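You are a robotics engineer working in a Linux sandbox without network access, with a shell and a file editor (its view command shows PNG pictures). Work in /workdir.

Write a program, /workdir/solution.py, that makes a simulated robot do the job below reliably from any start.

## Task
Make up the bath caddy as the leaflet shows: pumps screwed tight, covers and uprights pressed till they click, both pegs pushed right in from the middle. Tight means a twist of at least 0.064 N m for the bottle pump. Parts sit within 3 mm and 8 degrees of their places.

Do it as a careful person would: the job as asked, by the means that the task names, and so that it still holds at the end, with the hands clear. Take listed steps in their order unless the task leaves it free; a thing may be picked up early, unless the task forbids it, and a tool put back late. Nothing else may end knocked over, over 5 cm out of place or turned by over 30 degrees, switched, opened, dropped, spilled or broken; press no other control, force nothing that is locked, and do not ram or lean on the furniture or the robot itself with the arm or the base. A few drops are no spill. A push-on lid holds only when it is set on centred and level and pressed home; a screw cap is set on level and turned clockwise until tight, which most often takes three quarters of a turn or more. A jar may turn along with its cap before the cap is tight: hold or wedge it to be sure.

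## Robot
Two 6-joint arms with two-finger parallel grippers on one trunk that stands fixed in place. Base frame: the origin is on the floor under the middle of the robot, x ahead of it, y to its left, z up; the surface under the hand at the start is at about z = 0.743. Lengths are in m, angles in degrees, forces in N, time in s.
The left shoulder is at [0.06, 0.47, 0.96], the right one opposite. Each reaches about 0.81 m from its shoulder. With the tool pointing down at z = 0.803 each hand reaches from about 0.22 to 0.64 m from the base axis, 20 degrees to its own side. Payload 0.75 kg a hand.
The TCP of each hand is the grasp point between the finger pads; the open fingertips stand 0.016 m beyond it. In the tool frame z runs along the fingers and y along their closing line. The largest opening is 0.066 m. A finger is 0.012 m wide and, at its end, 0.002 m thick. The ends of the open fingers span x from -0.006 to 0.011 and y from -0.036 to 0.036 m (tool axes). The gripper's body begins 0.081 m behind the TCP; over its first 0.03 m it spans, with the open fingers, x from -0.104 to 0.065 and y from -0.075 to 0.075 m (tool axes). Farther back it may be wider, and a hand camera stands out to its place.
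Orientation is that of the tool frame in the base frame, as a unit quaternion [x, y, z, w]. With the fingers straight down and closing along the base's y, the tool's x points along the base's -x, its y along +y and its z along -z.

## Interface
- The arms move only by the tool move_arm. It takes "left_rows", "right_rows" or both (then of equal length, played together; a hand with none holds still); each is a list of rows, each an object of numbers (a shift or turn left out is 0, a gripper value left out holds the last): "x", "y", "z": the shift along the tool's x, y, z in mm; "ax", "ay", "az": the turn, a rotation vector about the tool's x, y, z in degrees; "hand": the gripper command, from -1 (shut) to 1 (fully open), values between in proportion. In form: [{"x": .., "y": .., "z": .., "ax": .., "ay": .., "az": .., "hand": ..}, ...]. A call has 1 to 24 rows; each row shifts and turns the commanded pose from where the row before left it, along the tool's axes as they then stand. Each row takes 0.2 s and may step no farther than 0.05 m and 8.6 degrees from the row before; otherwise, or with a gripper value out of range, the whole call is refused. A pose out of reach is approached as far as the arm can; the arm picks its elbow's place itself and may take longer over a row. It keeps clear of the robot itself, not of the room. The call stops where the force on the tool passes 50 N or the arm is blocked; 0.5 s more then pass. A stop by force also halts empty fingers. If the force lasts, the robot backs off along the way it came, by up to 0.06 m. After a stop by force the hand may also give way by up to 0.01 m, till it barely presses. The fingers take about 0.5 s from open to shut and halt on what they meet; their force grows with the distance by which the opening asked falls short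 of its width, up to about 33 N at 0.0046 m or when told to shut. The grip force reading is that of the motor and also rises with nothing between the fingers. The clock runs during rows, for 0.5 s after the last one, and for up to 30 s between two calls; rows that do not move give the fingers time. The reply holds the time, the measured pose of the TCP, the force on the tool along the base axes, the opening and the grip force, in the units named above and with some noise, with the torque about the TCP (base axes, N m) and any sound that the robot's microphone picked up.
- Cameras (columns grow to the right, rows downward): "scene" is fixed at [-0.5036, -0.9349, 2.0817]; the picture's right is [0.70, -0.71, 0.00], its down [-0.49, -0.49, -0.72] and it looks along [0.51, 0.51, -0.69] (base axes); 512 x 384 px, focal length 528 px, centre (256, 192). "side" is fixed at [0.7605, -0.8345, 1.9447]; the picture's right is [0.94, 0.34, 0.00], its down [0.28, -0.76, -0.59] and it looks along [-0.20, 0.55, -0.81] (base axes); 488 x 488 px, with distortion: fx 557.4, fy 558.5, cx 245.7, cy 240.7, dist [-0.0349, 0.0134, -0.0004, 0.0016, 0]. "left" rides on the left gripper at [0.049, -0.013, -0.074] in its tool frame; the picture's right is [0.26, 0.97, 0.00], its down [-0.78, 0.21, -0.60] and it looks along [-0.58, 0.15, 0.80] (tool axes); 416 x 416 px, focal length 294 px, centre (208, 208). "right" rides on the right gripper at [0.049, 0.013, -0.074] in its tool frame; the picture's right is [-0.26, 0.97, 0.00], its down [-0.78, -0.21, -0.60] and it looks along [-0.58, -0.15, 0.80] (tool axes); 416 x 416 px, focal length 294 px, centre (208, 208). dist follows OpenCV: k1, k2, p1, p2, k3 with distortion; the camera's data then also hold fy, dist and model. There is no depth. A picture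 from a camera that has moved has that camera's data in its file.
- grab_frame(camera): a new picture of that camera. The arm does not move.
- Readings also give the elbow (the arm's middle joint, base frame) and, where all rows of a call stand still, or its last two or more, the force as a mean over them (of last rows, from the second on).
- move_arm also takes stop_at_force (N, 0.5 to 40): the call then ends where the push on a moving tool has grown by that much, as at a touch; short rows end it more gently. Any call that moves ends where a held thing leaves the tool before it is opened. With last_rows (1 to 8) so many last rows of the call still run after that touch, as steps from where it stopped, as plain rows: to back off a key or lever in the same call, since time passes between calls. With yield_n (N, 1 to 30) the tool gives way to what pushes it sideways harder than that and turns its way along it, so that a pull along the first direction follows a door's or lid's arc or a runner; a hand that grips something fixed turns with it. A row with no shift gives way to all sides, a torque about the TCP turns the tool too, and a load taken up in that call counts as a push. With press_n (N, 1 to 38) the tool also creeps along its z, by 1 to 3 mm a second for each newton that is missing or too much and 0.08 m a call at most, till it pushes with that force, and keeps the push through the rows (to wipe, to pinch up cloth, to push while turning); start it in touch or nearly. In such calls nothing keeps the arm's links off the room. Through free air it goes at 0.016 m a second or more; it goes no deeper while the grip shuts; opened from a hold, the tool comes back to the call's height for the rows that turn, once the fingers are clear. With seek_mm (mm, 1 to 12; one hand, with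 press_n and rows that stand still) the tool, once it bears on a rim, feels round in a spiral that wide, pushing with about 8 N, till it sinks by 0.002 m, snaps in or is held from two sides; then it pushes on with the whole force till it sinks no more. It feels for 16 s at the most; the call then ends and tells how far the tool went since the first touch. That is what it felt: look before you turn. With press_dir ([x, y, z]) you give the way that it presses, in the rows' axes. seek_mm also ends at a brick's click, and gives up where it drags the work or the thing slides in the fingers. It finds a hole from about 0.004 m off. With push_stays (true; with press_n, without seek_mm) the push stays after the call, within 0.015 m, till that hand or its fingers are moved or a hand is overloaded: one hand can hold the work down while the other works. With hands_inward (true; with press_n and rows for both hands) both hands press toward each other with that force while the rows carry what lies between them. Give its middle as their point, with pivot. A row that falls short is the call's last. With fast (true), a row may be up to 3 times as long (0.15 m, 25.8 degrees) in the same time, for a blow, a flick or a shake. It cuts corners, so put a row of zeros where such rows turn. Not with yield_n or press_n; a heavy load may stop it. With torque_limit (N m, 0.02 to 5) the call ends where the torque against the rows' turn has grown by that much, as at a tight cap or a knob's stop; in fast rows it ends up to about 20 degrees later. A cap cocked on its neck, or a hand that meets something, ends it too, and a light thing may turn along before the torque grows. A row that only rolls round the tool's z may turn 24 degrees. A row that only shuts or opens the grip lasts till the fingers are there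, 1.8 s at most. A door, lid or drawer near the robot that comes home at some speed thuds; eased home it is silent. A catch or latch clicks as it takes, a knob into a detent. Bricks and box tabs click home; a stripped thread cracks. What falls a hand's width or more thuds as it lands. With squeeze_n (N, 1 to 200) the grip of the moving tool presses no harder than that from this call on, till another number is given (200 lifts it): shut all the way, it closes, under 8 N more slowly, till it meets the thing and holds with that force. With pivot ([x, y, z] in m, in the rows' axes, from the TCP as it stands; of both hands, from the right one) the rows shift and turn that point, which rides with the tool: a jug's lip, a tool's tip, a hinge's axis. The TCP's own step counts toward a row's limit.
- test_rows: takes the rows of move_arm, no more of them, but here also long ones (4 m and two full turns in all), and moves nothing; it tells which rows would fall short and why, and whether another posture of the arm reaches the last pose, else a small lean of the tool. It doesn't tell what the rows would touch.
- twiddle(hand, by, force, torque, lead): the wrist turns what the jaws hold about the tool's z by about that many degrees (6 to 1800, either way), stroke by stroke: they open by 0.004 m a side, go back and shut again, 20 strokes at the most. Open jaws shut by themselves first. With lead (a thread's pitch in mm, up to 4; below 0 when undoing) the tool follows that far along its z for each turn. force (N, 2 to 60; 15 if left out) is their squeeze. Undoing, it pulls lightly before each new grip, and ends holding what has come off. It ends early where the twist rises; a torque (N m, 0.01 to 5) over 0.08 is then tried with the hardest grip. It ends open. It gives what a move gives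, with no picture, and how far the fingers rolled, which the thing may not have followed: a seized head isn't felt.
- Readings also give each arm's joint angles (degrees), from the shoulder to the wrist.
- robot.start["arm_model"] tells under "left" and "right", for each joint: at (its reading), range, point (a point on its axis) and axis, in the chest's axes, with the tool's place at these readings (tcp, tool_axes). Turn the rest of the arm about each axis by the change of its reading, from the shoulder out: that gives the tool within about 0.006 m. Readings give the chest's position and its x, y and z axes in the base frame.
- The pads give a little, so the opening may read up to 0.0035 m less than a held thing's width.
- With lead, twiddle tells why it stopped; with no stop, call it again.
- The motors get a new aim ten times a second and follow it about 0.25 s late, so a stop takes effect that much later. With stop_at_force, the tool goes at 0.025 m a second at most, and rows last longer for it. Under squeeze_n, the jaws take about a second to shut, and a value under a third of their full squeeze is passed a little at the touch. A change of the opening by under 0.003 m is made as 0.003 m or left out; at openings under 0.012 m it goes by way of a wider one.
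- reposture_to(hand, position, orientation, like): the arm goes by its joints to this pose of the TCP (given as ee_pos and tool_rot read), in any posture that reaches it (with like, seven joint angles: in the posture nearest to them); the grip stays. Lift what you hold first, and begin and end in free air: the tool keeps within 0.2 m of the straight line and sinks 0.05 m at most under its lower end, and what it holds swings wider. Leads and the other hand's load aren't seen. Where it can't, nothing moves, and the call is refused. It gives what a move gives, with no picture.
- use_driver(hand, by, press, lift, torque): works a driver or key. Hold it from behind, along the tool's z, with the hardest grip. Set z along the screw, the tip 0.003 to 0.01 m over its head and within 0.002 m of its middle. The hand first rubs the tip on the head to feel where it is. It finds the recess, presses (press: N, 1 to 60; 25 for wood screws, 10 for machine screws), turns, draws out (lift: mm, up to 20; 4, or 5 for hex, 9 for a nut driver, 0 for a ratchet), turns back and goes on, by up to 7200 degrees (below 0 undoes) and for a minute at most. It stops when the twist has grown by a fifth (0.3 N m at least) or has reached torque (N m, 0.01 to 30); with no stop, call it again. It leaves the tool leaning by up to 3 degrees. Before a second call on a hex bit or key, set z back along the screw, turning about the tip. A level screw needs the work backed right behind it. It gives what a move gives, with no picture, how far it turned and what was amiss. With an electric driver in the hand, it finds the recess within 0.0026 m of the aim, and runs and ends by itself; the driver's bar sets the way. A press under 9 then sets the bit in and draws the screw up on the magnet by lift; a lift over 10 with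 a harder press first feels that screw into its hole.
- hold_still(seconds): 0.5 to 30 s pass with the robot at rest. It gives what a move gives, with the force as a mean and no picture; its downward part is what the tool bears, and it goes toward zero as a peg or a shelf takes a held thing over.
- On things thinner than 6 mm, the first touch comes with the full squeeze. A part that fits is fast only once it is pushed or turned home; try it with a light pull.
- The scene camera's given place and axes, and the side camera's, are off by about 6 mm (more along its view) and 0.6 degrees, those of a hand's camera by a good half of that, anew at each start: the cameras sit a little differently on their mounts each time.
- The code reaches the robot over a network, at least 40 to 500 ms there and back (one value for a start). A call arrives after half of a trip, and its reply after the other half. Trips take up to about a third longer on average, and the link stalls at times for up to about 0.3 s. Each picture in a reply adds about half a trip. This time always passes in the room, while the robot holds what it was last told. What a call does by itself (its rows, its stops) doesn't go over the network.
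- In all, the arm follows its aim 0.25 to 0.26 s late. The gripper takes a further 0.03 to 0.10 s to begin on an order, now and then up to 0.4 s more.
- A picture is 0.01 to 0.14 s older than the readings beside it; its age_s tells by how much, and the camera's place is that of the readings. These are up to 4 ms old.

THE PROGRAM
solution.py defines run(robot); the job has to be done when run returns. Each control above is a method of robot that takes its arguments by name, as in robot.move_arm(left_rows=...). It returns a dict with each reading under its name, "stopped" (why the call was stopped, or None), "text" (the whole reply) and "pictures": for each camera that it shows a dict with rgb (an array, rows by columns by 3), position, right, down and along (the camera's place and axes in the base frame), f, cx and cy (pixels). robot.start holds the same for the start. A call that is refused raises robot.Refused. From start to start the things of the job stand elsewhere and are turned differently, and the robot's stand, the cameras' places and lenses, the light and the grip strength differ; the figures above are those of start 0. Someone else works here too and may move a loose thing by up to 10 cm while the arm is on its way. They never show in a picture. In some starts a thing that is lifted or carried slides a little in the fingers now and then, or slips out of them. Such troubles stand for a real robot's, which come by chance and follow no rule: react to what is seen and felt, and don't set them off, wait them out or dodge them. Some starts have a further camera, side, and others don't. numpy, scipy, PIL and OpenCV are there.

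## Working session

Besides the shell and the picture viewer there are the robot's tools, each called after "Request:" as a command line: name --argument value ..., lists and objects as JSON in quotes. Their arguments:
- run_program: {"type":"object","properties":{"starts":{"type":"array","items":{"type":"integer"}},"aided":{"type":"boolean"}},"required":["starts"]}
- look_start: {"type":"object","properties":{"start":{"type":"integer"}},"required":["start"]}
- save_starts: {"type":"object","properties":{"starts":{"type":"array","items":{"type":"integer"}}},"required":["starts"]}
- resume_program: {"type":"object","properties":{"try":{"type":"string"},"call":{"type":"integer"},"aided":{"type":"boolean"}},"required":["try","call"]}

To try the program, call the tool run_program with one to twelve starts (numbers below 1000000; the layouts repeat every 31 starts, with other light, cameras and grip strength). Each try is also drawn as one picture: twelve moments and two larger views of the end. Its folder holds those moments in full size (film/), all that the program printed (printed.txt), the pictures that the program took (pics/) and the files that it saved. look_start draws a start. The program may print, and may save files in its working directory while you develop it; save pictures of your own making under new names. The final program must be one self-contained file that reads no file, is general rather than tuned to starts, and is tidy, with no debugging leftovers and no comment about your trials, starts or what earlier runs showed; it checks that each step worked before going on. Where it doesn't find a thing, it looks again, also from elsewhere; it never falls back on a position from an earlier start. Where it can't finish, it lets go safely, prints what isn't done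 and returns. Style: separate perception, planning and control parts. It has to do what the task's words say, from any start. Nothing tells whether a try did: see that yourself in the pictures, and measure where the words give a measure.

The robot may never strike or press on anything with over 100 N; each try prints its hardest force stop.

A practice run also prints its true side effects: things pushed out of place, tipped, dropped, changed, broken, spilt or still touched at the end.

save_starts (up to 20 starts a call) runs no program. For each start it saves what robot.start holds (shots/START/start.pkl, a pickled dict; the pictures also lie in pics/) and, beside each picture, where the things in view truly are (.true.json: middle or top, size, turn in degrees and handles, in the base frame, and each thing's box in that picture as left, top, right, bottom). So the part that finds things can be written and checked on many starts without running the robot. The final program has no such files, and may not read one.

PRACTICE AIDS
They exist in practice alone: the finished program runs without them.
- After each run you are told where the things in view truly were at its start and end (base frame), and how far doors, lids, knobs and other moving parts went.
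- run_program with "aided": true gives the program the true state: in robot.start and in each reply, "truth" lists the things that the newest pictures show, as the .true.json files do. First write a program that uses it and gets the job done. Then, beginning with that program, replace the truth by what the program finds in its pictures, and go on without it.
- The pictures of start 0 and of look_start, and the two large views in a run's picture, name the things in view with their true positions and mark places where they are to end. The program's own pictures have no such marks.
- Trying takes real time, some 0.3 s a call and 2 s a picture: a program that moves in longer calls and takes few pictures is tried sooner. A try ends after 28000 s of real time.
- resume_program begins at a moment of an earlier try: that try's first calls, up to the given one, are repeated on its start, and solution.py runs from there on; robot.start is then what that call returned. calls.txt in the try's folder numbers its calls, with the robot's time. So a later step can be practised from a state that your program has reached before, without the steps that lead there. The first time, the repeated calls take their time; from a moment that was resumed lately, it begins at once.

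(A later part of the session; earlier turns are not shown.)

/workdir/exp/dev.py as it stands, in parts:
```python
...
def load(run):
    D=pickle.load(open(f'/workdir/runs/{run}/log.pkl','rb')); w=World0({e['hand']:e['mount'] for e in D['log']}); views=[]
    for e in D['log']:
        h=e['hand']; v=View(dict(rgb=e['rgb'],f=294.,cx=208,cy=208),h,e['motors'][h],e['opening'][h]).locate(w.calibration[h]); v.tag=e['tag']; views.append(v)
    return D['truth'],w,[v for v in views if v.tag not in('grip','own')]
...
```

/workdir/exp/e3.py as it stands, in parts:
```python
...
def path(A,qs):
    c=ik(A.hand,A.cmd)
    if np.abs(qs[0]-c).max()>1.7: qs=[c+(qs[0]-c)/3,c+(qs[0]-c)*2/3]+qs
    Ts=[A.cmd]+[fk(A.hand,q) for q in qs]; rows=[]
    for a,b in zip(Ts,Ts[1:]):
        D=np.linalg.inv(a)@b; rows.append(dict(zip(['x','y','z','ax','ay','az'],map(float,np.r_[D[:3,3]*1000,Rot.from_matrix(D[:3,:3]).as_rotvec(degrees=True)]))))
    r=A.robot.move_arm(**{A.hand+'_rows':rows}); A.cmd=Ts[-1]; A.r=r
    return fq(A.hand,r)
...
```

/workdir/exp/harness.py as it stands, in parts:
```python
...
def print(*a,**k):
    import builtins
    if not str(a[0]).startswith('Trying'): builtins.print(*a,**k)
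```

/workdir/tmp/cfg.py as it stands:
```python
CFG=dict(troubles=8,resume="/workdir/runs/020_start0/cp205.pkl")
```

```bash
cd /workdir && cat src/80_handling.py src/90_task.py
```

```text
# ======================================================================================================
# Control: handling the parts
# ======================================================================================================

IN_HAND = np.r_[np.array([2, 0.5, 2]) * MM, np.radians([1, 4, 1])]     # how a thing can shift between the pads
PECKS = [(0, 0, 0), (0, 0, 0), (0, 2, 0), (0, -2, 0), (2, 0, 0), (-2, 0, 0), (0, 0, 1), (0, 0, -1),
         (2.5, 2.5, 0), (-2.5, -2.5, 0), (2.5, -2.5, 0), (-2.5, 2.5, 0)]       # mm, mm and degrees off the aim
THREAD_LEAD = 3.5
RUNNING_TORQUE, TIGHT_TORQUE = 0.06, 0.12


def misfit(thing, pose):
    """By how many millimetres and degrees a thing is off a pose."""
    apart = np.linalg.norm(thing.middle - carry(pose, thing.shape.middle)) / MM
    relative = inverse(pose) @ thing.pose
    spin = wrap(heading(relative[:, 0]), thing.kind.period) if thing.kind.period else 0.0
    return apart, np.hypot(angle_between(relative[:3, 2], UP), spin)


def sits_at(thing, pose):
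    apart, turned = misfit(thing, pose)
    return apart < 2.7 and turned < 6


class Handler(Workplace):
    """Takes things up, puts them down, and fits and fastens them in the caddy."""

    def approach(self, hold):
        arm = self.take_turn(hold.hand)
        self.travel(arm, hold.above, hold.opening)
        return arm

    def sight_thing(self, arm, thing):
        """Fit a thing to a view from just above it, and make sure that it is still where it was."""
        world, view, before = self.world, self.look(arm), thing.pose
        spread = leeway(4, 0.7, spin=6) if thing.rest.firm else leeway(4, 1, 2, 6)
        support = track([thing], [view], world.others(thing), spread, leeway(4, spin=5), 0.55)
        dev("sight", thing.kind.name, support, misfit(thing, before)) #DEV
        if support < 0.35:
            thing.pose = before
            world.doubts.append(thing.middle)
        world.note_changes(view)
        if world.doubts or misfit(thing, before)[0] > 6 or misfit(thing, before)[1] > 9:
            raise Trouble(f"things have moved at the {thing.kind.name}")
        return thing.pose @ inverse(before)

    def sight_load(self, arm, views, scatter=IN_HAND * 2):
        """Fit the load's pose in the fingers to the views."""
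        thing, before = arm.load, arm.load.pose
        support = track([thing], views, self.world.others(thing), IN_HAND, scatter, 0.6, arm.tool @ shift(*PAD))
        dev("load", support, unscrew(shift(*-PAD) @ inverse(arm.tool) @ thing.pose @ inverse(arm.load_pose) @ shift(*PAD)) * MD, "op", arm.opening / MM) #DEV
        if support < 0.3:
            thing.pose = before
        arm.load_pose = inverse(arm.tool) @ thing.pose

    def sight_caddy(self, arm):
        """Fit the caddy, and the load if there is one, to a new view."""
        world, view = self.world, self.look(arm)
        before = world.base.pose #DEV
        support = world.refit_caddy([view])
        dev("caddy", support, pose_gap(before, world.base.pose) * MD) #DEV
        if support < 0.35:
            world.doubts.append(world.base.middle)
            raise Trouble("the caddy is not where it was")
        if arm.load:
            self.sight_load(arm, [view])
        return view

    def pick(self, thing, hold):
        """Take a thing and lift it; returns the arm that has it."""
        arm = self.approach(hold)
        goal = self.sight_thing(arm, thing) @ hold.tool
        arm.glide(shift(z=0.85 * hold.rise) @ goal, goal, pace=12.0)
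        dev("down", pose_gap(goal, arm.tool) * MD, "op", arm.opening / MM, hold.opening / MM) #DEV
        if arm.tool[2, 3] - goal[2, 3] > 5 * MM:
            raise Trouble(f"the fingers have met something at the {thing.kind.name}")
        arm.settle(goal, PAD, 1.6 * MM, 2)
        arm.jaws(0, thing.kind.squeeze)
        dev("shut", pose_gap(goal, arm.tool) * MD, "op", arm.opening / MM, hold.width / MM) #DEV
        tools, widths, _ = grasps(thing.kind, self.world.scale)
        if arm.shut:
            self.world.doubts.append(thing.middle)
            raise Trouble(f"the fingers have missed the {thing.kind.name}")
        grasp, square = tools[hold.grasp], abs(arm.opening + MM - widths[hold.grasp]) < 2.5 * MM
        pose = min(alike(thing.kind, thing.pose), key=lambda pose: np.linalg.norm(pose_gap(pose @ grasp, goal)[3:]))
        offset = unscrew(shift(*-PAD) @ inverse(arm.tool) @ pose @ grasp @ shift(*PAD))
        arm.load, arm.load_pose = thing, about(PAD, screw(offset * ([1, 0, 1, 0, 1, 0] if square else 1))) @ inverse(grasp)
        arm.glide(shift(z=hold.rise) @ arm.tool)
        self.sight_load(arm, [self.look(arm)], IN_HAND * 2 if square else leeway(4, 4, 10, 10))
        return arm, square

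    def release(self, arm, hold):
        """Let go of the load where it is, and rise clear of it."""
        arm.relax()
        arm.load = None
        arm.jaws(max(hold.opening, arm.opening + 5 * MM))
        arm.glide(shift(z=hold.rise) @ arm.tool)

    def put_down(self, arm, poses):
        """Leave the load on the table at one of the poses."""
        thing, leave = arm.load, plan_leave(self.world, arm, poses, TABLE_RISE)
        destination = leave.tool @ arm.load_pose
        self.travel(arm, leave.above)
        self.sight_load(arm, [self.look(arm)])
        goal = destination @ inverse(arm.load_pose)
        arm.glide(shift(z=0.03) @ goal, shift(z=-1.5 * MM) @ goal, pace=10.0, free=False)
        dev("put", pose_gap(goal, arm.tool) * MD) #DEV
        self.release(arm, leave)
        thing.pose = shift(*(thing.pose - destination)[:2, 3]) @ destination
        thing.rest = min(thing.kind.rests, key=lambda rest: abs(rest.attitude[2, 2] - destination[2, 2]))

    def lower_through(self, arm, goal, gates):
        """Lower the load to the goal through openings at those heights; returns the height of one that bars it."""
        for gate in gates:
            arm.glide(shift(z=gate + 4 * MM) @ goal, shift(z=gate - 9 * MM) @ goal, pace=6.0, free=False)
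            dev("gate", gate / MM, pose_gap(goal @ arm.load_pose, arm.load.pose) * MD) #DEV
            if arm.tool[2, 3] - goal[2, 3] > gate - 4 * MM:
                return gate
        arm.glide(shift(z=-3 * MM) @ goal, pace=6.0, free=False)
        dev("bottom", pose_gap(goal @ arm.load_pose, arm.load.pose) * MD) #DEV
        return None

    def slide_home(self, arm, goal, way):
        """Slide the load a way from the goal; if it is barred early, draw it back and return False."""
        arm.glide(shift(z=0.5 * MM) @ goal, pace=6.0, free=False)
        arm.settle(shift(z=0.5 * MM) @ goal, carry(arm.load_pose, arm.load.shape.corners), 1.2 * MM)
        dev("landed", pose_gap(goal @ arm.load_pose, arm.load.pose) * MD) #DEV
        arm.glide(shift(*1.1 * way - 0.5 * MM * UP) @ goal, pace=4.0, free=False)
        gone = (arm.tool - goal)[:3, 3] @ way / (way @ way)
        dev("slid", gone, pose_gap(goal @ arm.load_pose, arm.load.pose) * MD) #DEV
        if gone < 0.62:
            arm.glide(shift(*-0.1 * way) @ goal, pace=6.0, free=False)
        return gone >= 0.62

    def insert(self, arm, place):
        """Bring the load into its place and let go of it there."""
        world, thing, size = self.world, arm.load, MM * self.world.scale
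        leave = plan_leave(world, arm, [world.landing(place)], place.rise(world.scale))
        facing = inverse(world.landing(place)) @ leave.tool @ arm.load_pose
        gates = [gate * size for gate in place.gates]
        self.travel(arm, leave.above)
        for x, y, spin in PECKS:
            self.sight_caddy(arm)
            goal = world.landing(place) @ shift(x * MM, y * MM) @ turn("z", spin) @ facing @ inverse(arm.load_pose)
            over = shift(z=max(gates, default=0) + 7 * MM) @ goal
            arm.glide(over, pace=8.0)
            arm.settle(over, carry(arm.load_pose, thing.shape.corners * [1, 1, 0]), 1.4 * MM, 2)
            dev("over", pose_gap(over @ arm.load_pose, arm.load.pose) * MD) #DEV
            if place.short:
                home = self.slide_home(arm, goal, (world.seat(place) - world.landing(place))[:3, 3])
            else:
                barred = self.lower_through(arm, goal, gates)
                home = barred is None
                if thing.kind.name == "cover" and barred == gates[0] == place.gates[0] * size:
                    arm.load_pose = inverse(arm.tool) @ end_for_end(thing)
                    raise Trouble("the cover is upside down")
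                gates = [gate for gate in gates if home or gate <= barred]
            if home:
                self.release(arm, leave)
                thing.pose = shift(z=max(0.0, (world.landing(place) - thing.pose)[2, 3])) @ thing.pose
                return
            arm.glide(shift(z=max(gates, default=0) + 7 * MM) @ goal, pace=8.0)
        raise Trouble(f"the {place} does not go in")

    def inspect(self, arm, thing, pose):
        """Fit a thing that should be at a pose on the caddy, looking from more sides if it seems not to be."""
        world = self.world
        on_base, others = inverse(world.base.pose) @ pose, world.others(thing)
        view = self.sight_caddy(arm)
        support = fit_things([thing], [view], others, leeway(1.5, 1, 2, 2))
        dev("inspect", support, misfit(thing, world.base.pose @ on_base), (inverse(world.base.pose @ on_base) @ thing.pose)[:3, 3] / MM) #DEV
        if support < 0.5 or not sits_at(thing, world.base.pose @ on_base):
            views = self.look_round(arm, thing.corners, 4, (0.15, 0.26))
            world.refit_caddy(views)
            support = track([thing], views, others, leeway(3, 3, 5, 5), leeway(6, 8, 8, 8), 0.55)
            dev("inspect more", support, misfit(thing, world.base.pose @ on_base), (inverse(world.base.pose @ on_base) @ thing.pose)[:3, 3] / MM) #DEV
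            if support < 0.35:
                world.lose(thing)
                raise Trouble(f"the {thing.kind.name} is not where it was put")
        return sits_at(thing, world.base.pose @ on_base)

    def press_home(self, thing, forces=(10, 17, 24, 31, 38)):
        """Press a thing down with the fingertips, harder and harder till it clicks; returns whether it did."""
        hold = plan_press(self.world, thing)
        on_thing = inverse(thing.pose) @ hold.tool
        arm = self.approach(hold)
        self.sight_caddy(arm)
        goal, clicks = thing.pose @ on_thing, arm.clicks
        arm.glide(shift(z=5 * MM) @ goal, pace=10.0)
        arm.settle(shift(z=5 * MM) @ goal, PAD, 1.4 * MM, 2)
        arm.glide(shift(z=-2 * MM) @ goal, pace=4.0, free=False)
        for force in forces:
            if arm.clicks > clicks or np.linalg.norm((arm.tool - goal)[:3, 3]) > 6 * MM:
                break
            arm.bear_down(goal, force)
            dev("press", force, pose_gap(goal, arm.tool) * MD, arm.reply[arm.hand + "_force"]) #DEV
        arm.relax()
        arm.glide(shift(z=hold.rise) @ arm.tool)
        return self.inspect(arm, thing, self.world.seat(thing.place)) and arm.clicks > clicks

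    def screw_tight(self, pump):
        """Turn a pump stroke by stroke till it is tight; returns whether it then sits on its bottle."""
        world = self.world
        arm = self.approach(plan_stroke(world, pump)[0])
        fit_things([pump], [self.sight_caddy(arm)], world.others(pump), leeway(1.5, 0.5))
        hold, sweep = plan_stroke(world, pump)
        grip, lowest = hold.tool, hold.tool[2, 3] - (pump.pose - world.seat(pump.place))[2, 3]
        turned, snug, tight = 0.0, False, False
        arm.glide(shift(z=0.04) @ grip, grip, pace=12.0)
        for _ in range(14):
            arm.settle(grip, np.zeros(3), MM)
            arm.jaws(0)
            roll, width = arm.motors[5], arm.opening
            dev("grip", pose_gap(grip, arm.tool) * MD, width / MM) #DEV
            if abs(width - hold.width) < 3 * MM:
                if snug:
                    tight = bool(arm.roll(36, 3, torque_limit=TIGHT_TORQUE)) or arm.opening < width - 0.5 * MM
                else:
                    snug = bool(arm.roll(sweep, 8, THREAD_LEAD, torque_limit=RUNNING_TORQUE))
            stroke = arm.motors[5] - roll
            turned += stroke
            dev("stroke", stroke, turned, snug, tight, pose_gap(grip, arm.tool)[:3] / MM, arm.opening / MM) #DEV
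            arm.jaws(hold.opening)
            if tight or turned > 1100 or abs(width - hold.width) >= 3 * MM:
                break
            grip = shift(z=max(-THREAD_LEAD * MM * stroke / 360, lowest - grip[2, 3])) @ grip
            arm.roll(-stroke, 22)
        arm.glide(shift(z=hold.rise) @ arm.tool)
        pump.pose = shift(z=(lowest if tight else grip[2, 3]) - hold.tool[2, 3]) @ pump.pose
        return self.inspect(arm, pump, world.seat(pump.place)) and tight

    def squeeze_home(self, peg):
        """Squeeze a peg right into its upright; returns whether its head then touches the tenon."""
        world = self.world
        hold = plan_squeeze(world, peg)
        on_peg = inverse(peg.pose) @ hold.tool
        arm = self.approach(hold)
        self.sight_caddy(arm)
        goal = peg.pose @ on_peg
        arm.glide(shift(z=0.02) @ goal, goal, pace=8.0)
        arm.settle(goal, PAD, MM)
        arm.jaws(0)
        gap = arm.opening - 33.4 * MM * world.scale
        dev("squeezed", pose_gap(goal, arm.tool) * MD, gap / MM) #DEV
        arm.jaws(hold.opening)
        arm.glide(shift(z=hold.rise) @ arm.tool)
        peg.pose = world.seat(peg.place) @ shift(-max(gap, 0.0))
        return self.inspect(arm, peg, world.seat(peg.place)) and abs(gap + MM) < 2 * MM
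# ======================================================================================================
# The task
# ======================================================================================================

class Job(Handler):
    """Follows the leaflet step by step, and recovers when a step goes wrong."""

    def __init__(self, robot, world):
        super().__init__(robot, world)
        self.setbacks = (Trouble, robot.Refused)
        self.finished = set()

    def persist(self, tries, action, *arguments):
        """Try an action until it says that it is done; returns whether it came to that."""
        for _ in range(tries):
            try:
                self.tidy_up()
                if action(*arguments):
                    return True
            except self.setbacks as setback:
                print(f"Trying again: {setback}.")
                dev("TROUBLE", setback) #DEV
        return False

    def tidy_up(self):
        """Get the hands empty and clear, and the scene known."""
        world = self.world
        for arm in self.arms.values():
            thing = arm.load
            if thing and arm.shut:
                arm.load = None
                world.lose(thing)
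            self.back_out(arm)
            if arm.load:
                rests = [rest for rest in thing.kind.rests if not rest.hidden]
                self.put_down(arm, free_poses(world, thing, rests, 200))
        self.clear_doubts()

    def get_bearings(self):
        self.survey()
        base = self.world.base
        base.pose = max(alike(base.kind, base.pose), key=lambda pose: pose[0, 0] - pose[1, 0])
        return True

    def carry_out(self, move, place=None):
        """Pick a thing up and put it in its place, or else down on the table; returns the arm if it was placed."""
        thing, take = move.thing, move.take
        dev("MOVE", thing.kind.name, take.hand, take.grasp, "final" if move.final else "via", "cost", take.cost, move.cost, "at", thing.middle / MM, "tilt", angle_between(take.tool[:3, 2], -UP), "q", take.posture.round()) #DEV
        self.world.failures[thing.kind, take.hand, take.grasp] += 1
        arm, square = self.pick(thing, take)
        placing = place and move.final
        if placing and not square:
            raise Trouble(f"the {thing.kind.name} is askew in the fingers")
        if placing:
            self.insert(arm, place)
        else:
            self.put_down(arm, [move.destination])
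        self.world.failures[thing.kind, take.hand, take.grasp] -= 1
        return arm if placing else None

    def clear_away(self, things, reserved):
        """Move one of the things to a free spot."""
        move = next(filter(None, (plan_clearing(self.world, thing, reserved) for thing in things)), None)
        if move:
            self.carry_out(move)
        return bool(move)

    def station_base(self):
        """One move toward having the base where the hands can do everything at it; True once it is there."""
        world, base = self.world, self.world.base
        stations, takes = stations_for_base(world), takes_of(world, base)
        for pose, blockers in stations:
            if np.array_equal(pose, base.pose):
                return True
            leaves = holds(world, base.kind, pose, TABLE_RISE)
            if best_pair(takes, leaves)[0] < 5:
                if not blockers:
                    cost, take, _ = best_pair(takes, leaves)
                    self.carry_out(Move(base, take, pose, cost, False))
                    return False
                if self.clear_away(blockers, [Thing(base.kind, pose)]):
                    return False
        raise Trouble("there is no room for the base within reach")

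    def plan_filling(self, place):
        """The best move that brings some loose part toward a place, or None."""
        world = self.world
        spares = [thing for thing in world.loose if thing.kind.name == place.part]
        for skewed in (False, True):
            choices = [(thing, takes_of(world, thing, skewed)) for thing in spares]
            for thing, takes in sorted(choices, key=lambda choice: least_cost(choice[1]) - 9 * (choice[0] is self.under_way)):
                move = takes and plan_move(world, thing, takes, world.landing(place), place.rise(world.scale))
                if move:
                    return move
        return None

    def make_way(self, place):
        """Clear away something that keeps the fingers from a place or from the parts for it."""
        world = self.world
        for thing in [thing for thing in world.loose if thing.kind.name == place.part]:
            for pose, rise in ((thing.pose, pick_rise(thing)), (world.landing(place), place.rise(world.scale))):
                if self.clear_away(*in_the_way(world, thing, pose, rise)):
                    return True
        return False

    def fill(self, place):
        """One move toward having the right part in a place; True once it is there."""
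        world = self.world
        if world.occupant(place):
            return True
        move = self.plan_filling(place)
        if not move:
            if not self.make_way(place):
                self.search()
            return False
        thing = self.under_way = move.thing
        clicks = self.arms[move.take.hand].clicks
        arm = self.carry_out(move, place)
        if not arm:
            return False
        thing.rest = Rest(firm=False)
        expected = world.landing(place)
        if place.short:
            expected = expected @ shift((inverse(expected) @ thing.pose)[0, 3])
        if not self.inspect(arm, thing, expected):
            raise Trouble(f"the {place} does not sit right")
        thing.place = place
        if not place.fastening or (place.fastening == "press" and arm.clicks > clicks):
            self.finished.add(place)
        return True

    def complete(self, place):
        """Fill a place and fasten its part; True once both are done."""
        if self.fill(place) and place not in self.finished:
            fasten = {"screw": self.screw_tight, "press": self.press_home, "squeeze": self.squeeze_home}[place.fastening]
            if not fasten(self.world.occupant(place)):
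                raise Trouble(f"the {place} is not fast yet")
            self.finished.add(place)
        return place in self.finished

    under_way = None

    def make_up_caddy(self):
        if self.world.mat is None: #DEV
         if not self.persist(3, self.get_bearings):
            return
        checkpoint(self, "survey") #DEV
        if len(self.world.caddy) == 1:
            self.persist(12, self.station_base)
        for step in LEAFLET:
            for place in step * 2:
                if place not in self.finished:
                    checkpoint(self, place) #DEV
                    self.persist(TRIES, self.complete, place)
            if not self.finished.issuperset(step):
                return

    def withdraw(self):
        for arm in self.arms.values():
            self.park(arm)
        return True


def run(robot):
    job = Job(robot, World(robot.start))
    job.make_up_caddy()
    job.persist(4, job.withdraw)
    undone = [str(place) for step in LEAFLET for place in step if place not in job.finished]
    print("Not done: " + ", ".join(undone) + "." if undone else "The caddy is made up.")
```

```bash
cd /workdir && cat exp/harness.py exp/state.py tools/dev.sh tools/mk.sh tools/ed; ls runs exp
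```

```text
import time,os,traceback
np.set_printoptions(precision=1,suppress=True,linewidth=250)
MD=np.r_[[1000]*3,[57.3]*3]; TRIES=5
class H: calls=0; t=0; log=None; world=None; shots=[]; troubles=0; t0=time.time()
class Quit(Exception): pass
def fmt(a):
    if isinstance(a,(float,np.floating)): return '%.2f'%a if abs(a)<10 else '%.1f'%a
    if isinstance(a,(tuple,list,np.ndarray)): return '['+' '.join(('%.1f'%x).replace('.0','') for x in np.ravel(a))+']'
    return str(a)
def dev(*a):
    if H.log is None: H.log=open('log.txt','w')
    print(f'{H.calls} {H.t:.0f}s',*map(fmt,a),file=H.log,flush=True)
    if H.shots and H.world and H.shots[-1]['call']==H.calls: H.shots[-1]['after']=things_to(H.world.things)
    if a[0]=='TROUBLE':
        H.troubles+=1
        if H.troubles>CFG.get('troubles',25): raise Quit()
class Spy:
    def __init__(s,r): s.r=r; s.start=r.start; s.Refused=r.Refused
    def __getattr__(s,n):
        def f(**k):
            H.calls+=1; r=getattr(s.r,n)(**k); H.t=r.get('time',H.t)
            x=[l for l in r['text'].split('\n') if l and not l.startswith(('time','left','right','chest'))]
            if n!='grab_frame' and (x or r['stopped']): dev('   >>',n,str(r['stopped'])[:60],' | '.join(x)[:160])
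            return r
        return f
_look=Arm.look
def look_(s):
    v=_look(s); H.shots.append(dict(call=H.calls,hand=s.hand,motors=s.motors,opening=s.opening,before=things_to(H.world.things),load=H.world.things.index(s.load) if s.load else None)); v.call=H.calls; return v
Arm.look=look_
_cmd=Arm.command; H.ctl=[]
def cmd_(s,aims,pace,**k):
    e=dict(h=s.hand,a0=s.aim.copy(),m0=s.motors,aims=np.array(aims),bias=s.bias.copy(),pace=pace,who=[f.name for f in traceback.extract_stack(limit=5)][:-1],load=s.load.kind.name if s.load else '',call=H.calls)
    _cmd(s,aims,pace,**k); H.ctl.append(dict(e,m=s.motors))
Arm.command=cmd_
def checkpoint(job,tag):
    dev('=====',tag,'cpu %.0f real %.0f'%(time.process_time(),time.time()-H.t0))
    world_to(job.world,f'cp{H.calls}.pkl',finished=[PLACES.index(p) for p in job.finished],bias={h:a.bias for h,a in job.arms.items()},calls=H.calls)
    if tag=='survey': world_to(job.world,'world.pkl',views=[[v.call for v in g] for g in getattr(job,'views',())]); dev(' '.join(f'{t.kind.name[:3]}{t.score*100:.0f}' for t in job.world.things),'k',job.world.scale,'lack',str([k for k in KINDS if job.world.lacking(KINDS[k])]))
    if str(tag) in CFG.get('stop',()): raise Quit()
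def run(robot):
    robot=Spy(robot); cp=CFG.get('resume')
    H.world=w=world_from(cp) if cp else World(robot.start)
    if cp: H.calls=w.extra['calls']
    job=Job(robot,w)
    if cp:
        job.finished={PLACES[i] for i in w.extra['finished']}
        for h in HANDS: job.arms[h].bias=w.extra['bias'][h]
    try:
        job.make_up_caddy(); checkpoint(job,'end'); job.persist(4,job.withdraw)
    except Quit: pass
    except Exception: print(traceback.format_exc()[-700:]); dev(traceback.format_exc())
    finally: pickle.dump(H.shots,open('shots.pkl','wb')); pickle.dump(H.ctl,open('ctl.pkl','wb'))
    print('done',len(job.finished),'of 20; troubles',H.troubles,'cpu %.0f'%time.process_time())
def print(*a,**k):
    import builtins
    if not str(a[0]).startswith('Trying'): builtins.print(*a,**k)
import pickle
PLACES=[p for s in LEAFLET for p in s]
def things_to(ts): return [(t.kind.name,t.pose.copy(),t.kind.rests.index(t.rest) if t.rest in t.kind.rests else -1,PLACES.index(t.place) if t.place else None,t.score,None if t.kind.name in KINDS else t.shape.solids[0]) for t in ts]
def things_from(T): return [Thing(KINDS[n],p,KINDS[n].rests[r] if r>=0 else Rest(firm=False),sc,None if s is None else PLACES[s]) if c is None else solid(n,c/MM,p) for n,p,r,s,sc,c in T]
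def world_to(w,path,**extra):
    pickle.dump(dict(errors={h:w.calibration[h].errors for h in HANDS},mounts={h:w.calibration[h].given_mount for h in HANDS},mat=(w.mat.pose,w.mat.shape.solids[0]),table=w.table,scale=w.scale,mat_colours=w.mat_colours,things=things_to(w.things),**extra),open(path,'wb'))
def world_from(path):
    W=pickle.load(open(path,'rb')); w=World(pickle.load(open('/workdir/shots/0/start.pkl','rb')))
    w.calibration={h:Calibration(h,W['mounts'][h]) for h in HANDS}
    w.scale=KINDS['base'].shape.corners[:,2].max()/.028; w.rescale(W['table']-w.table,W['scale']/w.scale)
    for h in HANDS: w.calibration[h].correct(W['errors'][h])
    w.things=things_from(W['things']); w.base=w.named('base')[0]
    w.mat=solid('mat',W['mat'][1]/MM,W['mat'][0]); w.mat_colours=W.get('mat_colours'); w.extra=W
    return w
#!/bin/bash
# usage: dev.sh 'dict(resume=..., stop=[...], troubles=..)'
cd /workdir; echo "CFG=${1:-dict()}" > tmp/cfg.py; tools/mk.sh src/*.py exp/state.py tmp/cfg.py exp/harness.py
#!/bin/bash
# usage: mk.sh files... -> solution.py
cd /workdir; python3 - "$@" <<'PY'
import sys
open('solution.py','w').write('\n\n'.join(open(f).read().strip('\n')+'\n' for f in sys.argv[1:]))
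PY
python3 -m py_compile solution.py
#!/bin/bash
# usage: tools/ed <<E  python using rep()/between()  E
cd /workdir; python3 -c "import sys; sys.path.insert(0,'/workdir/tools'); from rep import *; exec(sys.stdin.read())"
exp:
arm0.py
basefit.py
blue.py
colours.py
core0.py
cov.py
crops.py
ctl.py
det.py
dev.py
dry.py
e1.py
e2.py
e3.py
e4.py
e5.py
errfit.py
fake.py
grip.py
grip2.py
harness.py
kin.py
leaf.py
mat.py
ortho.py
pickviews.py
plan.py
poe.py
pv.py
pv2.py
shapefit.py
show.py
state.py
t0.py
t1.py
t2.py
t3.py

runs:
002_start1
004_start0
005_start0
005_start1
006_start0
006_start14
006_start2
006_start24
006_start28
006_start30
008_start0
009_start0
010_start0
011_start0
011_start1
011_start10
011_start2
011_start3
011_start4
011_start5
011_start6
011_start7
011_start8
011_start9
012_start0
013_start0
014_start0
015_start0
016_start0
017_start0
018_start0
019_start0
020_start0
021_start0
```

```bash
cd /workdir && cat exp/dev.py exp/plan.py; cat runs/021_start0/log.txt | tail -70
```

```text
import sys,pickle,glob,time,os
for f in sorted(glob.glob('/workdir/src/[0-4]*.py')): exec(compile(open(f).read(),f,'exec'))
np.set_printoptions(precision=2,suppress=True,linewidth=220)
def World0(mounts):
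    w=World(pickle.load(open('/workdir/shots/0/start.pkl','rb'))); w.calibration={h:Calibration(h,mounts[h]) for h in HANDS}; return w
def load(run):
    D=pickle.load(open(f'/workdir/runs/{run}/log.pkl','rb')); w=World0({e['hand']:e['mount'] for e in D['log']}); views=[]
    for e in D['log']:
        h=e['hand']; v=View(dict(rgb=e['rgb'],f=294.,cx=208,cy=208),h,e['motors'][h],e['opening'][h]).locate(w.calibration[h]); v.tag=e['tag']; views.append(v)
    return D['truth'],w,[v for v in views if v.tag not in('grip','own')]
def ortho(views,z,x0=.2,x1=.92,y0=-.7,y1=.7,res=.0015):
    nx,ny=int((x1-x0)/res),int((y1-y0)/res); S=[];W=[]
    for v in views:
        m=flatten(v,v.room,(x0,y0),(nx,ny),res,z,cv2.INTER_NEAREST)>0
        S.append(np.where(m[...,None],flatten(v,v.image,(x0,y0),(nx,ny),res,z),255)); W.append(m)
    S=np.sort(np.array(S),0); c=np.sum(W,0); out=np.take_along_axis(S,np.broadcast_to((c//2)[None,...,None],(1,ny,nx,3)),0)[0]
    return out.transpose(1,0,2)[::-1,::-1].copy(),lambda X:np.c_[ny-1-(X[:,1]-y0)/res,nx-1-(X[:,0]-x0)/res]
def draw(im,pr,things):
    for t in things:
        for c in t.shape.solids: cv2.polylines(im,[cv2.convexHull((pr(carry(t.pose,c))*16).astype('i4'))],True,(255,0,255),1,cv2.LINE_AA,4)
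        if t.kind.name in('upright','cover'): cv2.circle(im,tuple(pr(carry(t.pose,[[0,0,t.shape.corners[:,2].max()]]))[0].astype(int).tolist()),3,(0,255,0),-1)
def sheet(ims,c,f='/workdir/tmp/m.png'):
    ims=list(ims); ims+=[ims[0]*0]*(-len(ims)%c); cv2.imwrite(f,np.vstack([np.hstack(ims[i:i+c]) for i in range(0,len(ims),c)])[...,::-1])
def virt(v,p,half,size,up=UP):
    e=v.eye; z=unit(p-e); x=unit(np.cross(z,up)); Rv=np.array([x,np.cross(z,x),z]); f=size/2/half*np.linalg.norm(p-e)
    Kv=np.array([[f,0,size/2],[0,f,size/2],[0,0,1]]); K=np.array([[294,0,207.5],[0,294,207.5],[0,0,1]])
    im=cv2.warpPerspective(v.image,K@v.to_camera[:3,:3]@Rv.T@np.linalg.inv(Kv),(size,size),flags=cv2.INTER_CUBIC|cv2.WARP_INVERSE_MAP)
    def pr(X): Y=(X-e)@Rv.T@Kv.T; return Y[...,:2]/Y[...,2:]
    return im,pr
def compare(w,truth):
    pairs=[(t,min((a for a in w.things if all(p in t['name'] for p in a.kind.name.split()) and ('cover' in t['name'])==(a.kind.name=='cover')),key=lambda a:np.linalg.norm(a.middle-t['centre']),default=None)) for t in truth]
    ok=[(np.array(t['centre']),a.middle) for t,a in pairs if a and np.linalg.norm(a.middle-t['centre'])<.02]; A,B=map(np.array,zip(*ok))
    R=Rotation.align_vectors(A-A.mean(0),B-B.mean(0))[0]; s=''; E=[]
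    for t,a in pairs:
        e=np.linalg.norm(R.apply(a.middle-B.mean(0))+A.mean(0)-t['centre'])*1000 if a else 999; E.append(e)
        dt=abs(angle_between(a.pose[:3,2],UP)-t['tilt']) if a else 0
        if e>2.5 or dt>4: s+=f" !{t['name']} {e:.0f}mm {dt:.0f}deg"
    return f'off {(B-A).mean(0)*1000} med {np.median(E):.1f}'+s
PAL=np.uint8([(90,0,90),(0,110,110),(255,255,255),(0,0,0),(220,190,130),(110,60,20),(255,130,0),(255,0,0),(255,255,0),(0,200,0),(255,130,200),(0,0,255)])
exec(open('/workdir/exp/state.py').read())
exec(open('/workdir/exp/dev.py').read())
for f in sorted(glob.glob('/workdir/src/[5-9]*.py')): exec(compile(open(f).read(),f,'exec'))
run_=sys.argv[1]; w=world_from(f'/workdir/runs/{run_}/world.pkl'); out=run_+':'; t0=time.time(); TRIES=4
w.base.pose=max(alike(w.base.kind,w.base.pose),key=lambda p:p[0,0]-p[1,0])
def tilt(h): return '%.0f'%angle_between(h.tool[:3,2],-UP)
def say(s):
    global out; out+=s
def dev(*a):
    if a[0]=='TROUBLE': say(' !'+str(a[1]))
def checkpoint(j,t): say(' '+str(t).split()[-1][:3])
class A: pass
class Dry(Job):
    def __init__(s): s.world=w; s.setbacks=(Trouble,); s.finished=set(); s.arms={h:A() for h in HANDS}; A.clicks=0; s.under_way=None
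    def tidy_up(s): pass
    def search(s): say(' STUCK'); raise StopIteration
    def carry_out(s,m,place=None):
        say((':' if place else ' ['+m.thing.kind.name+']')+f"{m.take.hand[0].upper()}{tilt(m.take)}"+(f"({m.take.cost:.0f}/{m.cost:.0f})" if m.cost>6 else ''))
        m.thing.pose=m.destination; m.thing.rest=min(m.thing.kind.rests,key=lambda r:abs(r.attitude[2,2]-m.destination[2,2])); return A if place and m.final else None
    def inspect(s,*a): return True
    def screw_tight(s,t): h,x=plan_stroke(w,t); say(f'/{x:.0f}' if x<320 else ''); t.pose=w.seat(t.place); return True
    def press_home(s,t): h=plan_press(w,t); say(f'/{tilt(h)}' if h.tool[2,2]>-.99 else ''); return True
    def squeeze_home(s,t): t.pose=w.seat(t.place); h=plan_squeeze(w,t); say(f'/{tilt(h)}' if h.tool[2,2]>-.99 else ''); return True
    def complete(s,p):
        try: return Job.complete(s,p)
        except StopIteration:
            for t in w.loose:
                if t.kind.name==p.part: say(fmt3(t.middle)); t.place=p; t.pose=w.seat(p); break
            s.finished.add(p); return True
fmt3=lambda p:'(%.2f,%.2f,%.2f)'%tuple(p)
import builtins
def print(*a):
    if not str(a[0]).startswith('Trying'): builtins.print(*a)
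Dry().make_up_caddy()
print(out,'t%.0f'%(time.time()-t0))
247 497s sight pump 0.48 [8.2 2.4]
247 497s TROUBLE things have moved at the pump
247 497s MOVE pump left 13 via cost 0.08 4.81 at [534.1 457.1 755.2] tilt 0.94 q [-5 39 90 1 50 104]
250 506s sight pump 0.91 [2.8 3]
251 509s down [-1.3 1.9 -1.3 -0.1 0.5 0.4] op 50.4 50.8
253 513s shut [-1.3 -0.3 -1.8 0.2 0.2 -0.4] op 25.5 26.8
255 515s load 0.90 [0.5 0.4 0.1 -0 0.6 -0.1] op 25.5
258 523s load 0.90 [-0.1 0.1 0.2 0 0.1 -0.1] op 25.5
259 526s put [-1.4 0.2 -1.3 -0.2 0.4 0]
262 531s MOVE pump left 6 final cost 0.70 1.59 at [471.1 497.9 755.9] tilt 46.0 q [26 45 95 -45 70 141]
265 539s sight pump 0.90 [5.5 0.9]
266 542s down [1.9 -0.3 1.4 0.1 -0.1 0.1] op 50.4 50.8
268 546s shut [-1.6 -1.3 0.2 -0.2 0.2 -0.4] op 26.0 26.8
270 549s load 0.88 [-1.5 0.3 1.4 -0.4 -0.3 -0.4] op 26.0
273 557s caddy 0.69 [-0.8 0.1 0.5 -0.1 -0.2 0.1]
273 557s load 0.88 [-0.2 0 0.4 0.2 -0.3 0.2] op 26.0
275 561s over [-1.1 -0.4 0.5 -0.3 -0 0]
276 563s gate 69.1 [-1 0.1 60.4 -0 -0 -0.1]
277 567s gate 8.25 [0.4 -1.4 5.4 -0.6 -0.3 0.4]
279 569s caddy 0.83 [-0.2 -0.4 -0.3 -0.2 0 -0.1]
279 569s load 0.83 [-0 -0 -0.4 -0.2 1.1 -0.2] op 26.0
280 571s over [0.1 0.8 -0.5 -0.2 -0 -0.1]
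281 574s gate 8.25 [1.3 -1.1 6.1 -0.8 -0.3 0.4]
283 576s caddy 0.80 [-0.1 0.2 0.1 -0 -0 0]
283 576s load 0.82 [0.2 -0.1 -0.1 -0.5 -0.9 -0.5] op 26.0
286 582s over [-0.2 -0.8 0.7 0.1 -0.1 -0.1]
287 584s gate 8.25 [0.8 -2.8 6.2 -0.8 -0.2 0.3]
289 586s caddy 0.78 [0 -0.1 0 0 -0 -0]
289 586s load 0.83 [0.1 -0.1 0.2 0.2 -0.9 0.2] op 26.0
290 588s over [0.7 0.6 -1.1 -0.1 0.1 0.1]
291 591s gate 8.25 [1.6 0.5 1.8 -0.2 -0 0.3]
292 593s bottom [0.7 -1.3 -0.8 -0.3 -0.1 0.1]
296 598s caddy 0.67 [0.3 0.3 -0 0.1 0 0]
296 598s inspect 0.84 [1.6 0.2] [0.2 -1.6 -0.4]
298 601s caddy 0.71 [0.6 -0.3 -0.2 0 -0 0]
303 610s grip [1.2 -0.9 1.8 -0.3 -0.4 0.3] 24.9
305 623s stroke 319.9 319.9 False False [2.1 0.2 -1.2] 24.9
309 632s grip [0.5 0.9 -0.1 0.5 -0.2 -0] 25.5
311 648s    >> move_arm stopped in row 16 (left hand): the torque grew by the amount stopped in row 16 (left hand): the torque grew by the amount asked; the commanded pose is now the measured one
312 648s stroke 300.7 620.6 True False [1.1 0.5 0.5] 25.2
318 660s grip [-0.6 0.1 -0.8 0 0 0.1] 24.9
319 662s    >> move_arm stopped in row 3 (left hand): the torque grew by the amount  stopped in row 3 (left hand): the torque grew by the amount asked; the commanded pose is now the measured one
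320 663s stroke 3.61 624.2 True True [0.5 1.3 0.1] 25.2
323 666s caddy 0.67 [-0.1 -0.2 -0.1 -0 0.3 0]
323 666s inspect 0.82 [0.9 0.1] [-0.1 -0.8 0.2]
323 666s ===== back right pump cpu 10 real 454
323 666s MOVE pump left 4 final cost 0.54 1.57 at [458.9 226.6 798.7] tilt 30.3 q [-41 48 66 21 89 40]
326 674s sight pump 0.93 [0.4 0.2]
327 678s down [-0.8 -1.4 1.2 -0.3 -0.1 -0.2] op 51.0 50.8
330 683s shut [-0.2 0.1 -1.9 -0 0.2 -0.2] op 37.0 26.8
331 686s    >> move_arm stopped in row 5 (left hand): the held thing left the tool;  stopped in row 5 (left hand): the held thing left the tool; the commanded pose is now the measured one
332 686s TROUBLE the pump has slipped out of the fingers
346 713s MOVE pump left 5 final cost 0.49 1.61 at [458.7 226.3 799] tilt 29.9 q [-40 46 68 21 88 -139]
349 723s sight pump 0.82 [1.2 0.8]
350 726s down [0.5 0.1 1.4 -0.1 -0.2 0.2] op 51.8 50.8
351 728s shut [-0.1 0.4 -0.1 0.1 -0 0.2] op 37.0 26.8
352 730s    >> move_arm stopped in row 5 (left hand): the held thing left the tool;  stopped in row 5 (left hand): the held thing left the tool; the commanded pose is now the measured one
353 731s TROUBLE the pump has slipped out of the fingers
367 752s MOVE pump left 7 final cost 0.95 1.65 at [458.5 226.4 799.1] tilt 45.1 q [-14 30 109 -66 47 121]
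369 756s sight pump 0.78 [0.2 0.7]
370 759s down [-1.7 -0.8 -0.2 0.1 0.4 -0.1] op 51.2 50.8
372 767s shut [-4.3 -3.1 0.8 -0.2 0.1 -1.4] op 28.8 26.8
374 770s load 0.87 [-0.1 -4.2 1.5 -0.7 1.3 1.3] op 25.8
374 770s TROUBLE the pump is askew in the fingers
374 770s TROUBLE the hand does not get there
374 770s TROUBLE the hand does not get there
374 770s ===== front left pump cpu 15 real 508
374 770s TROUBLE the hand does not get there
374 770s TROUBLE the hand does not get there
374 770s TROUBLE the hand does not get there
```

View /workdir/start0/pics/000_side.png

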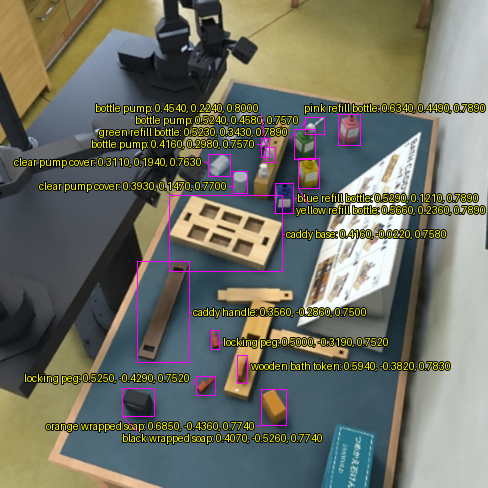

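```bash
cd /workdir && cat exp/ctl.py; ls runs/021_start0 runs/020_start0; python3 - <<'E'
import pickle,numpy as np
for r in ('020','021'):
    C=pickle.load(open(f'runs/{r}_start0/ctl.pkl','rb')) if __import__('os').path.exists(f'runs/{r}_start0/ctl.pkl') else []
    print(r,len(C))
E
```

```text
import sys,glob; sys.path.insert(0,'/workdir/exp')
from kin import *
np.set_printoptions(linewidth=220,precision=2,suppress=True)
def grav(h,q):
    T,P,A=fk(h,q,True)
    pts=[(P[1]+P[2])/2,P[2]+(P[3]-P[2])*.35,P[2]+(P[3]-P[2])*.85,P[3]+T[:3,2]*.05,P[3]+T[:3,2]*.11-T[:3,0]*.02]; m=[.8,.32,.41,.12,.45]; last=[1,2,3,4,5]
    t=np.zeros(6)
    for p,mm,l in zip(pts,m,last):
        for j in range(l+1): t[j]+=A[j]@np.cross(p-P[j],[0,0,-9.81*mm])
    return t
if __name__=='__main__':
 MM={'left':[],'right':[]}
 for f in sorted(glob.glob('runs/00[56]_start*/log.pkl')):
  if '24' in f: continue
  log=pickle.load(open(f,'rb'))
  for h in SIDE:
    prev=None;X=[];Y=[]
    for e in log:
        if e['tag']=='start' or e['hand']!=h: continue
        if e['tag']=='pic':
            p=e['r']['pictures'][h]; C=pose(np.array([p['right'],p['down'],p['along']]).T,p['position'])
            if '005' in f: MM[h].append(np.linalg.inv(read_pose(h,last))@C)
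            continue
        last=e['r']
        qc=ik(h,e['cmd']); q=joints(h,e['r'])
        if prev is not None and e['tag'] in('j','small'): X.append((qc-prev,grav(h,q))); Y.append(q-qc)
        prev=qc
    X=np.array(X);Y=np.array(Y); s=f[5:16]+' '+h[0]
    for j in range(6):
        m=np.abs(X[:,0,j])>1.3; d=np.sign(X[m,0,j]); g=X[m,1,j]
        A=np.c_[d*0+1,d,g,d*np.abs(g)][:,:(2,4,4,3,3,2)[j]]; c=np.linalg.lstsq(A,Y[m,j],rcond=None)[0]
        s+=f' |{c} {np.std(Y[m,j]-A@c):.2f}'
    print(s)
 np.set_printoptions(precision=5)
 for h in SIDE: print(np.median(MM[h],0),np.std(MM[h],0).max())
 print(e['r'].keys(),[x['r'].keys() for x in log if x['tag']=='pic'][0])
runs/020_start0:
calls.txt
cp104.pkl
cp116.pkl
cp133.pkl
cp152.pkl
cp169.pkl
cp186.pkl
cp205.pkl
film
film.png
log.txt
pics
printed.txt
shots.pkl
solution.py
world.pkl

runs/021_start0:
calls.txt
cp207.pkl
cp226.pkl
cp243.pkl
cp323.pkl
cp374.pkl
ctl.pkl
film
film.png
log.txt
pics
printed.txt
shots.pkl
solution.py
world.pkl
020 0
021 91
```

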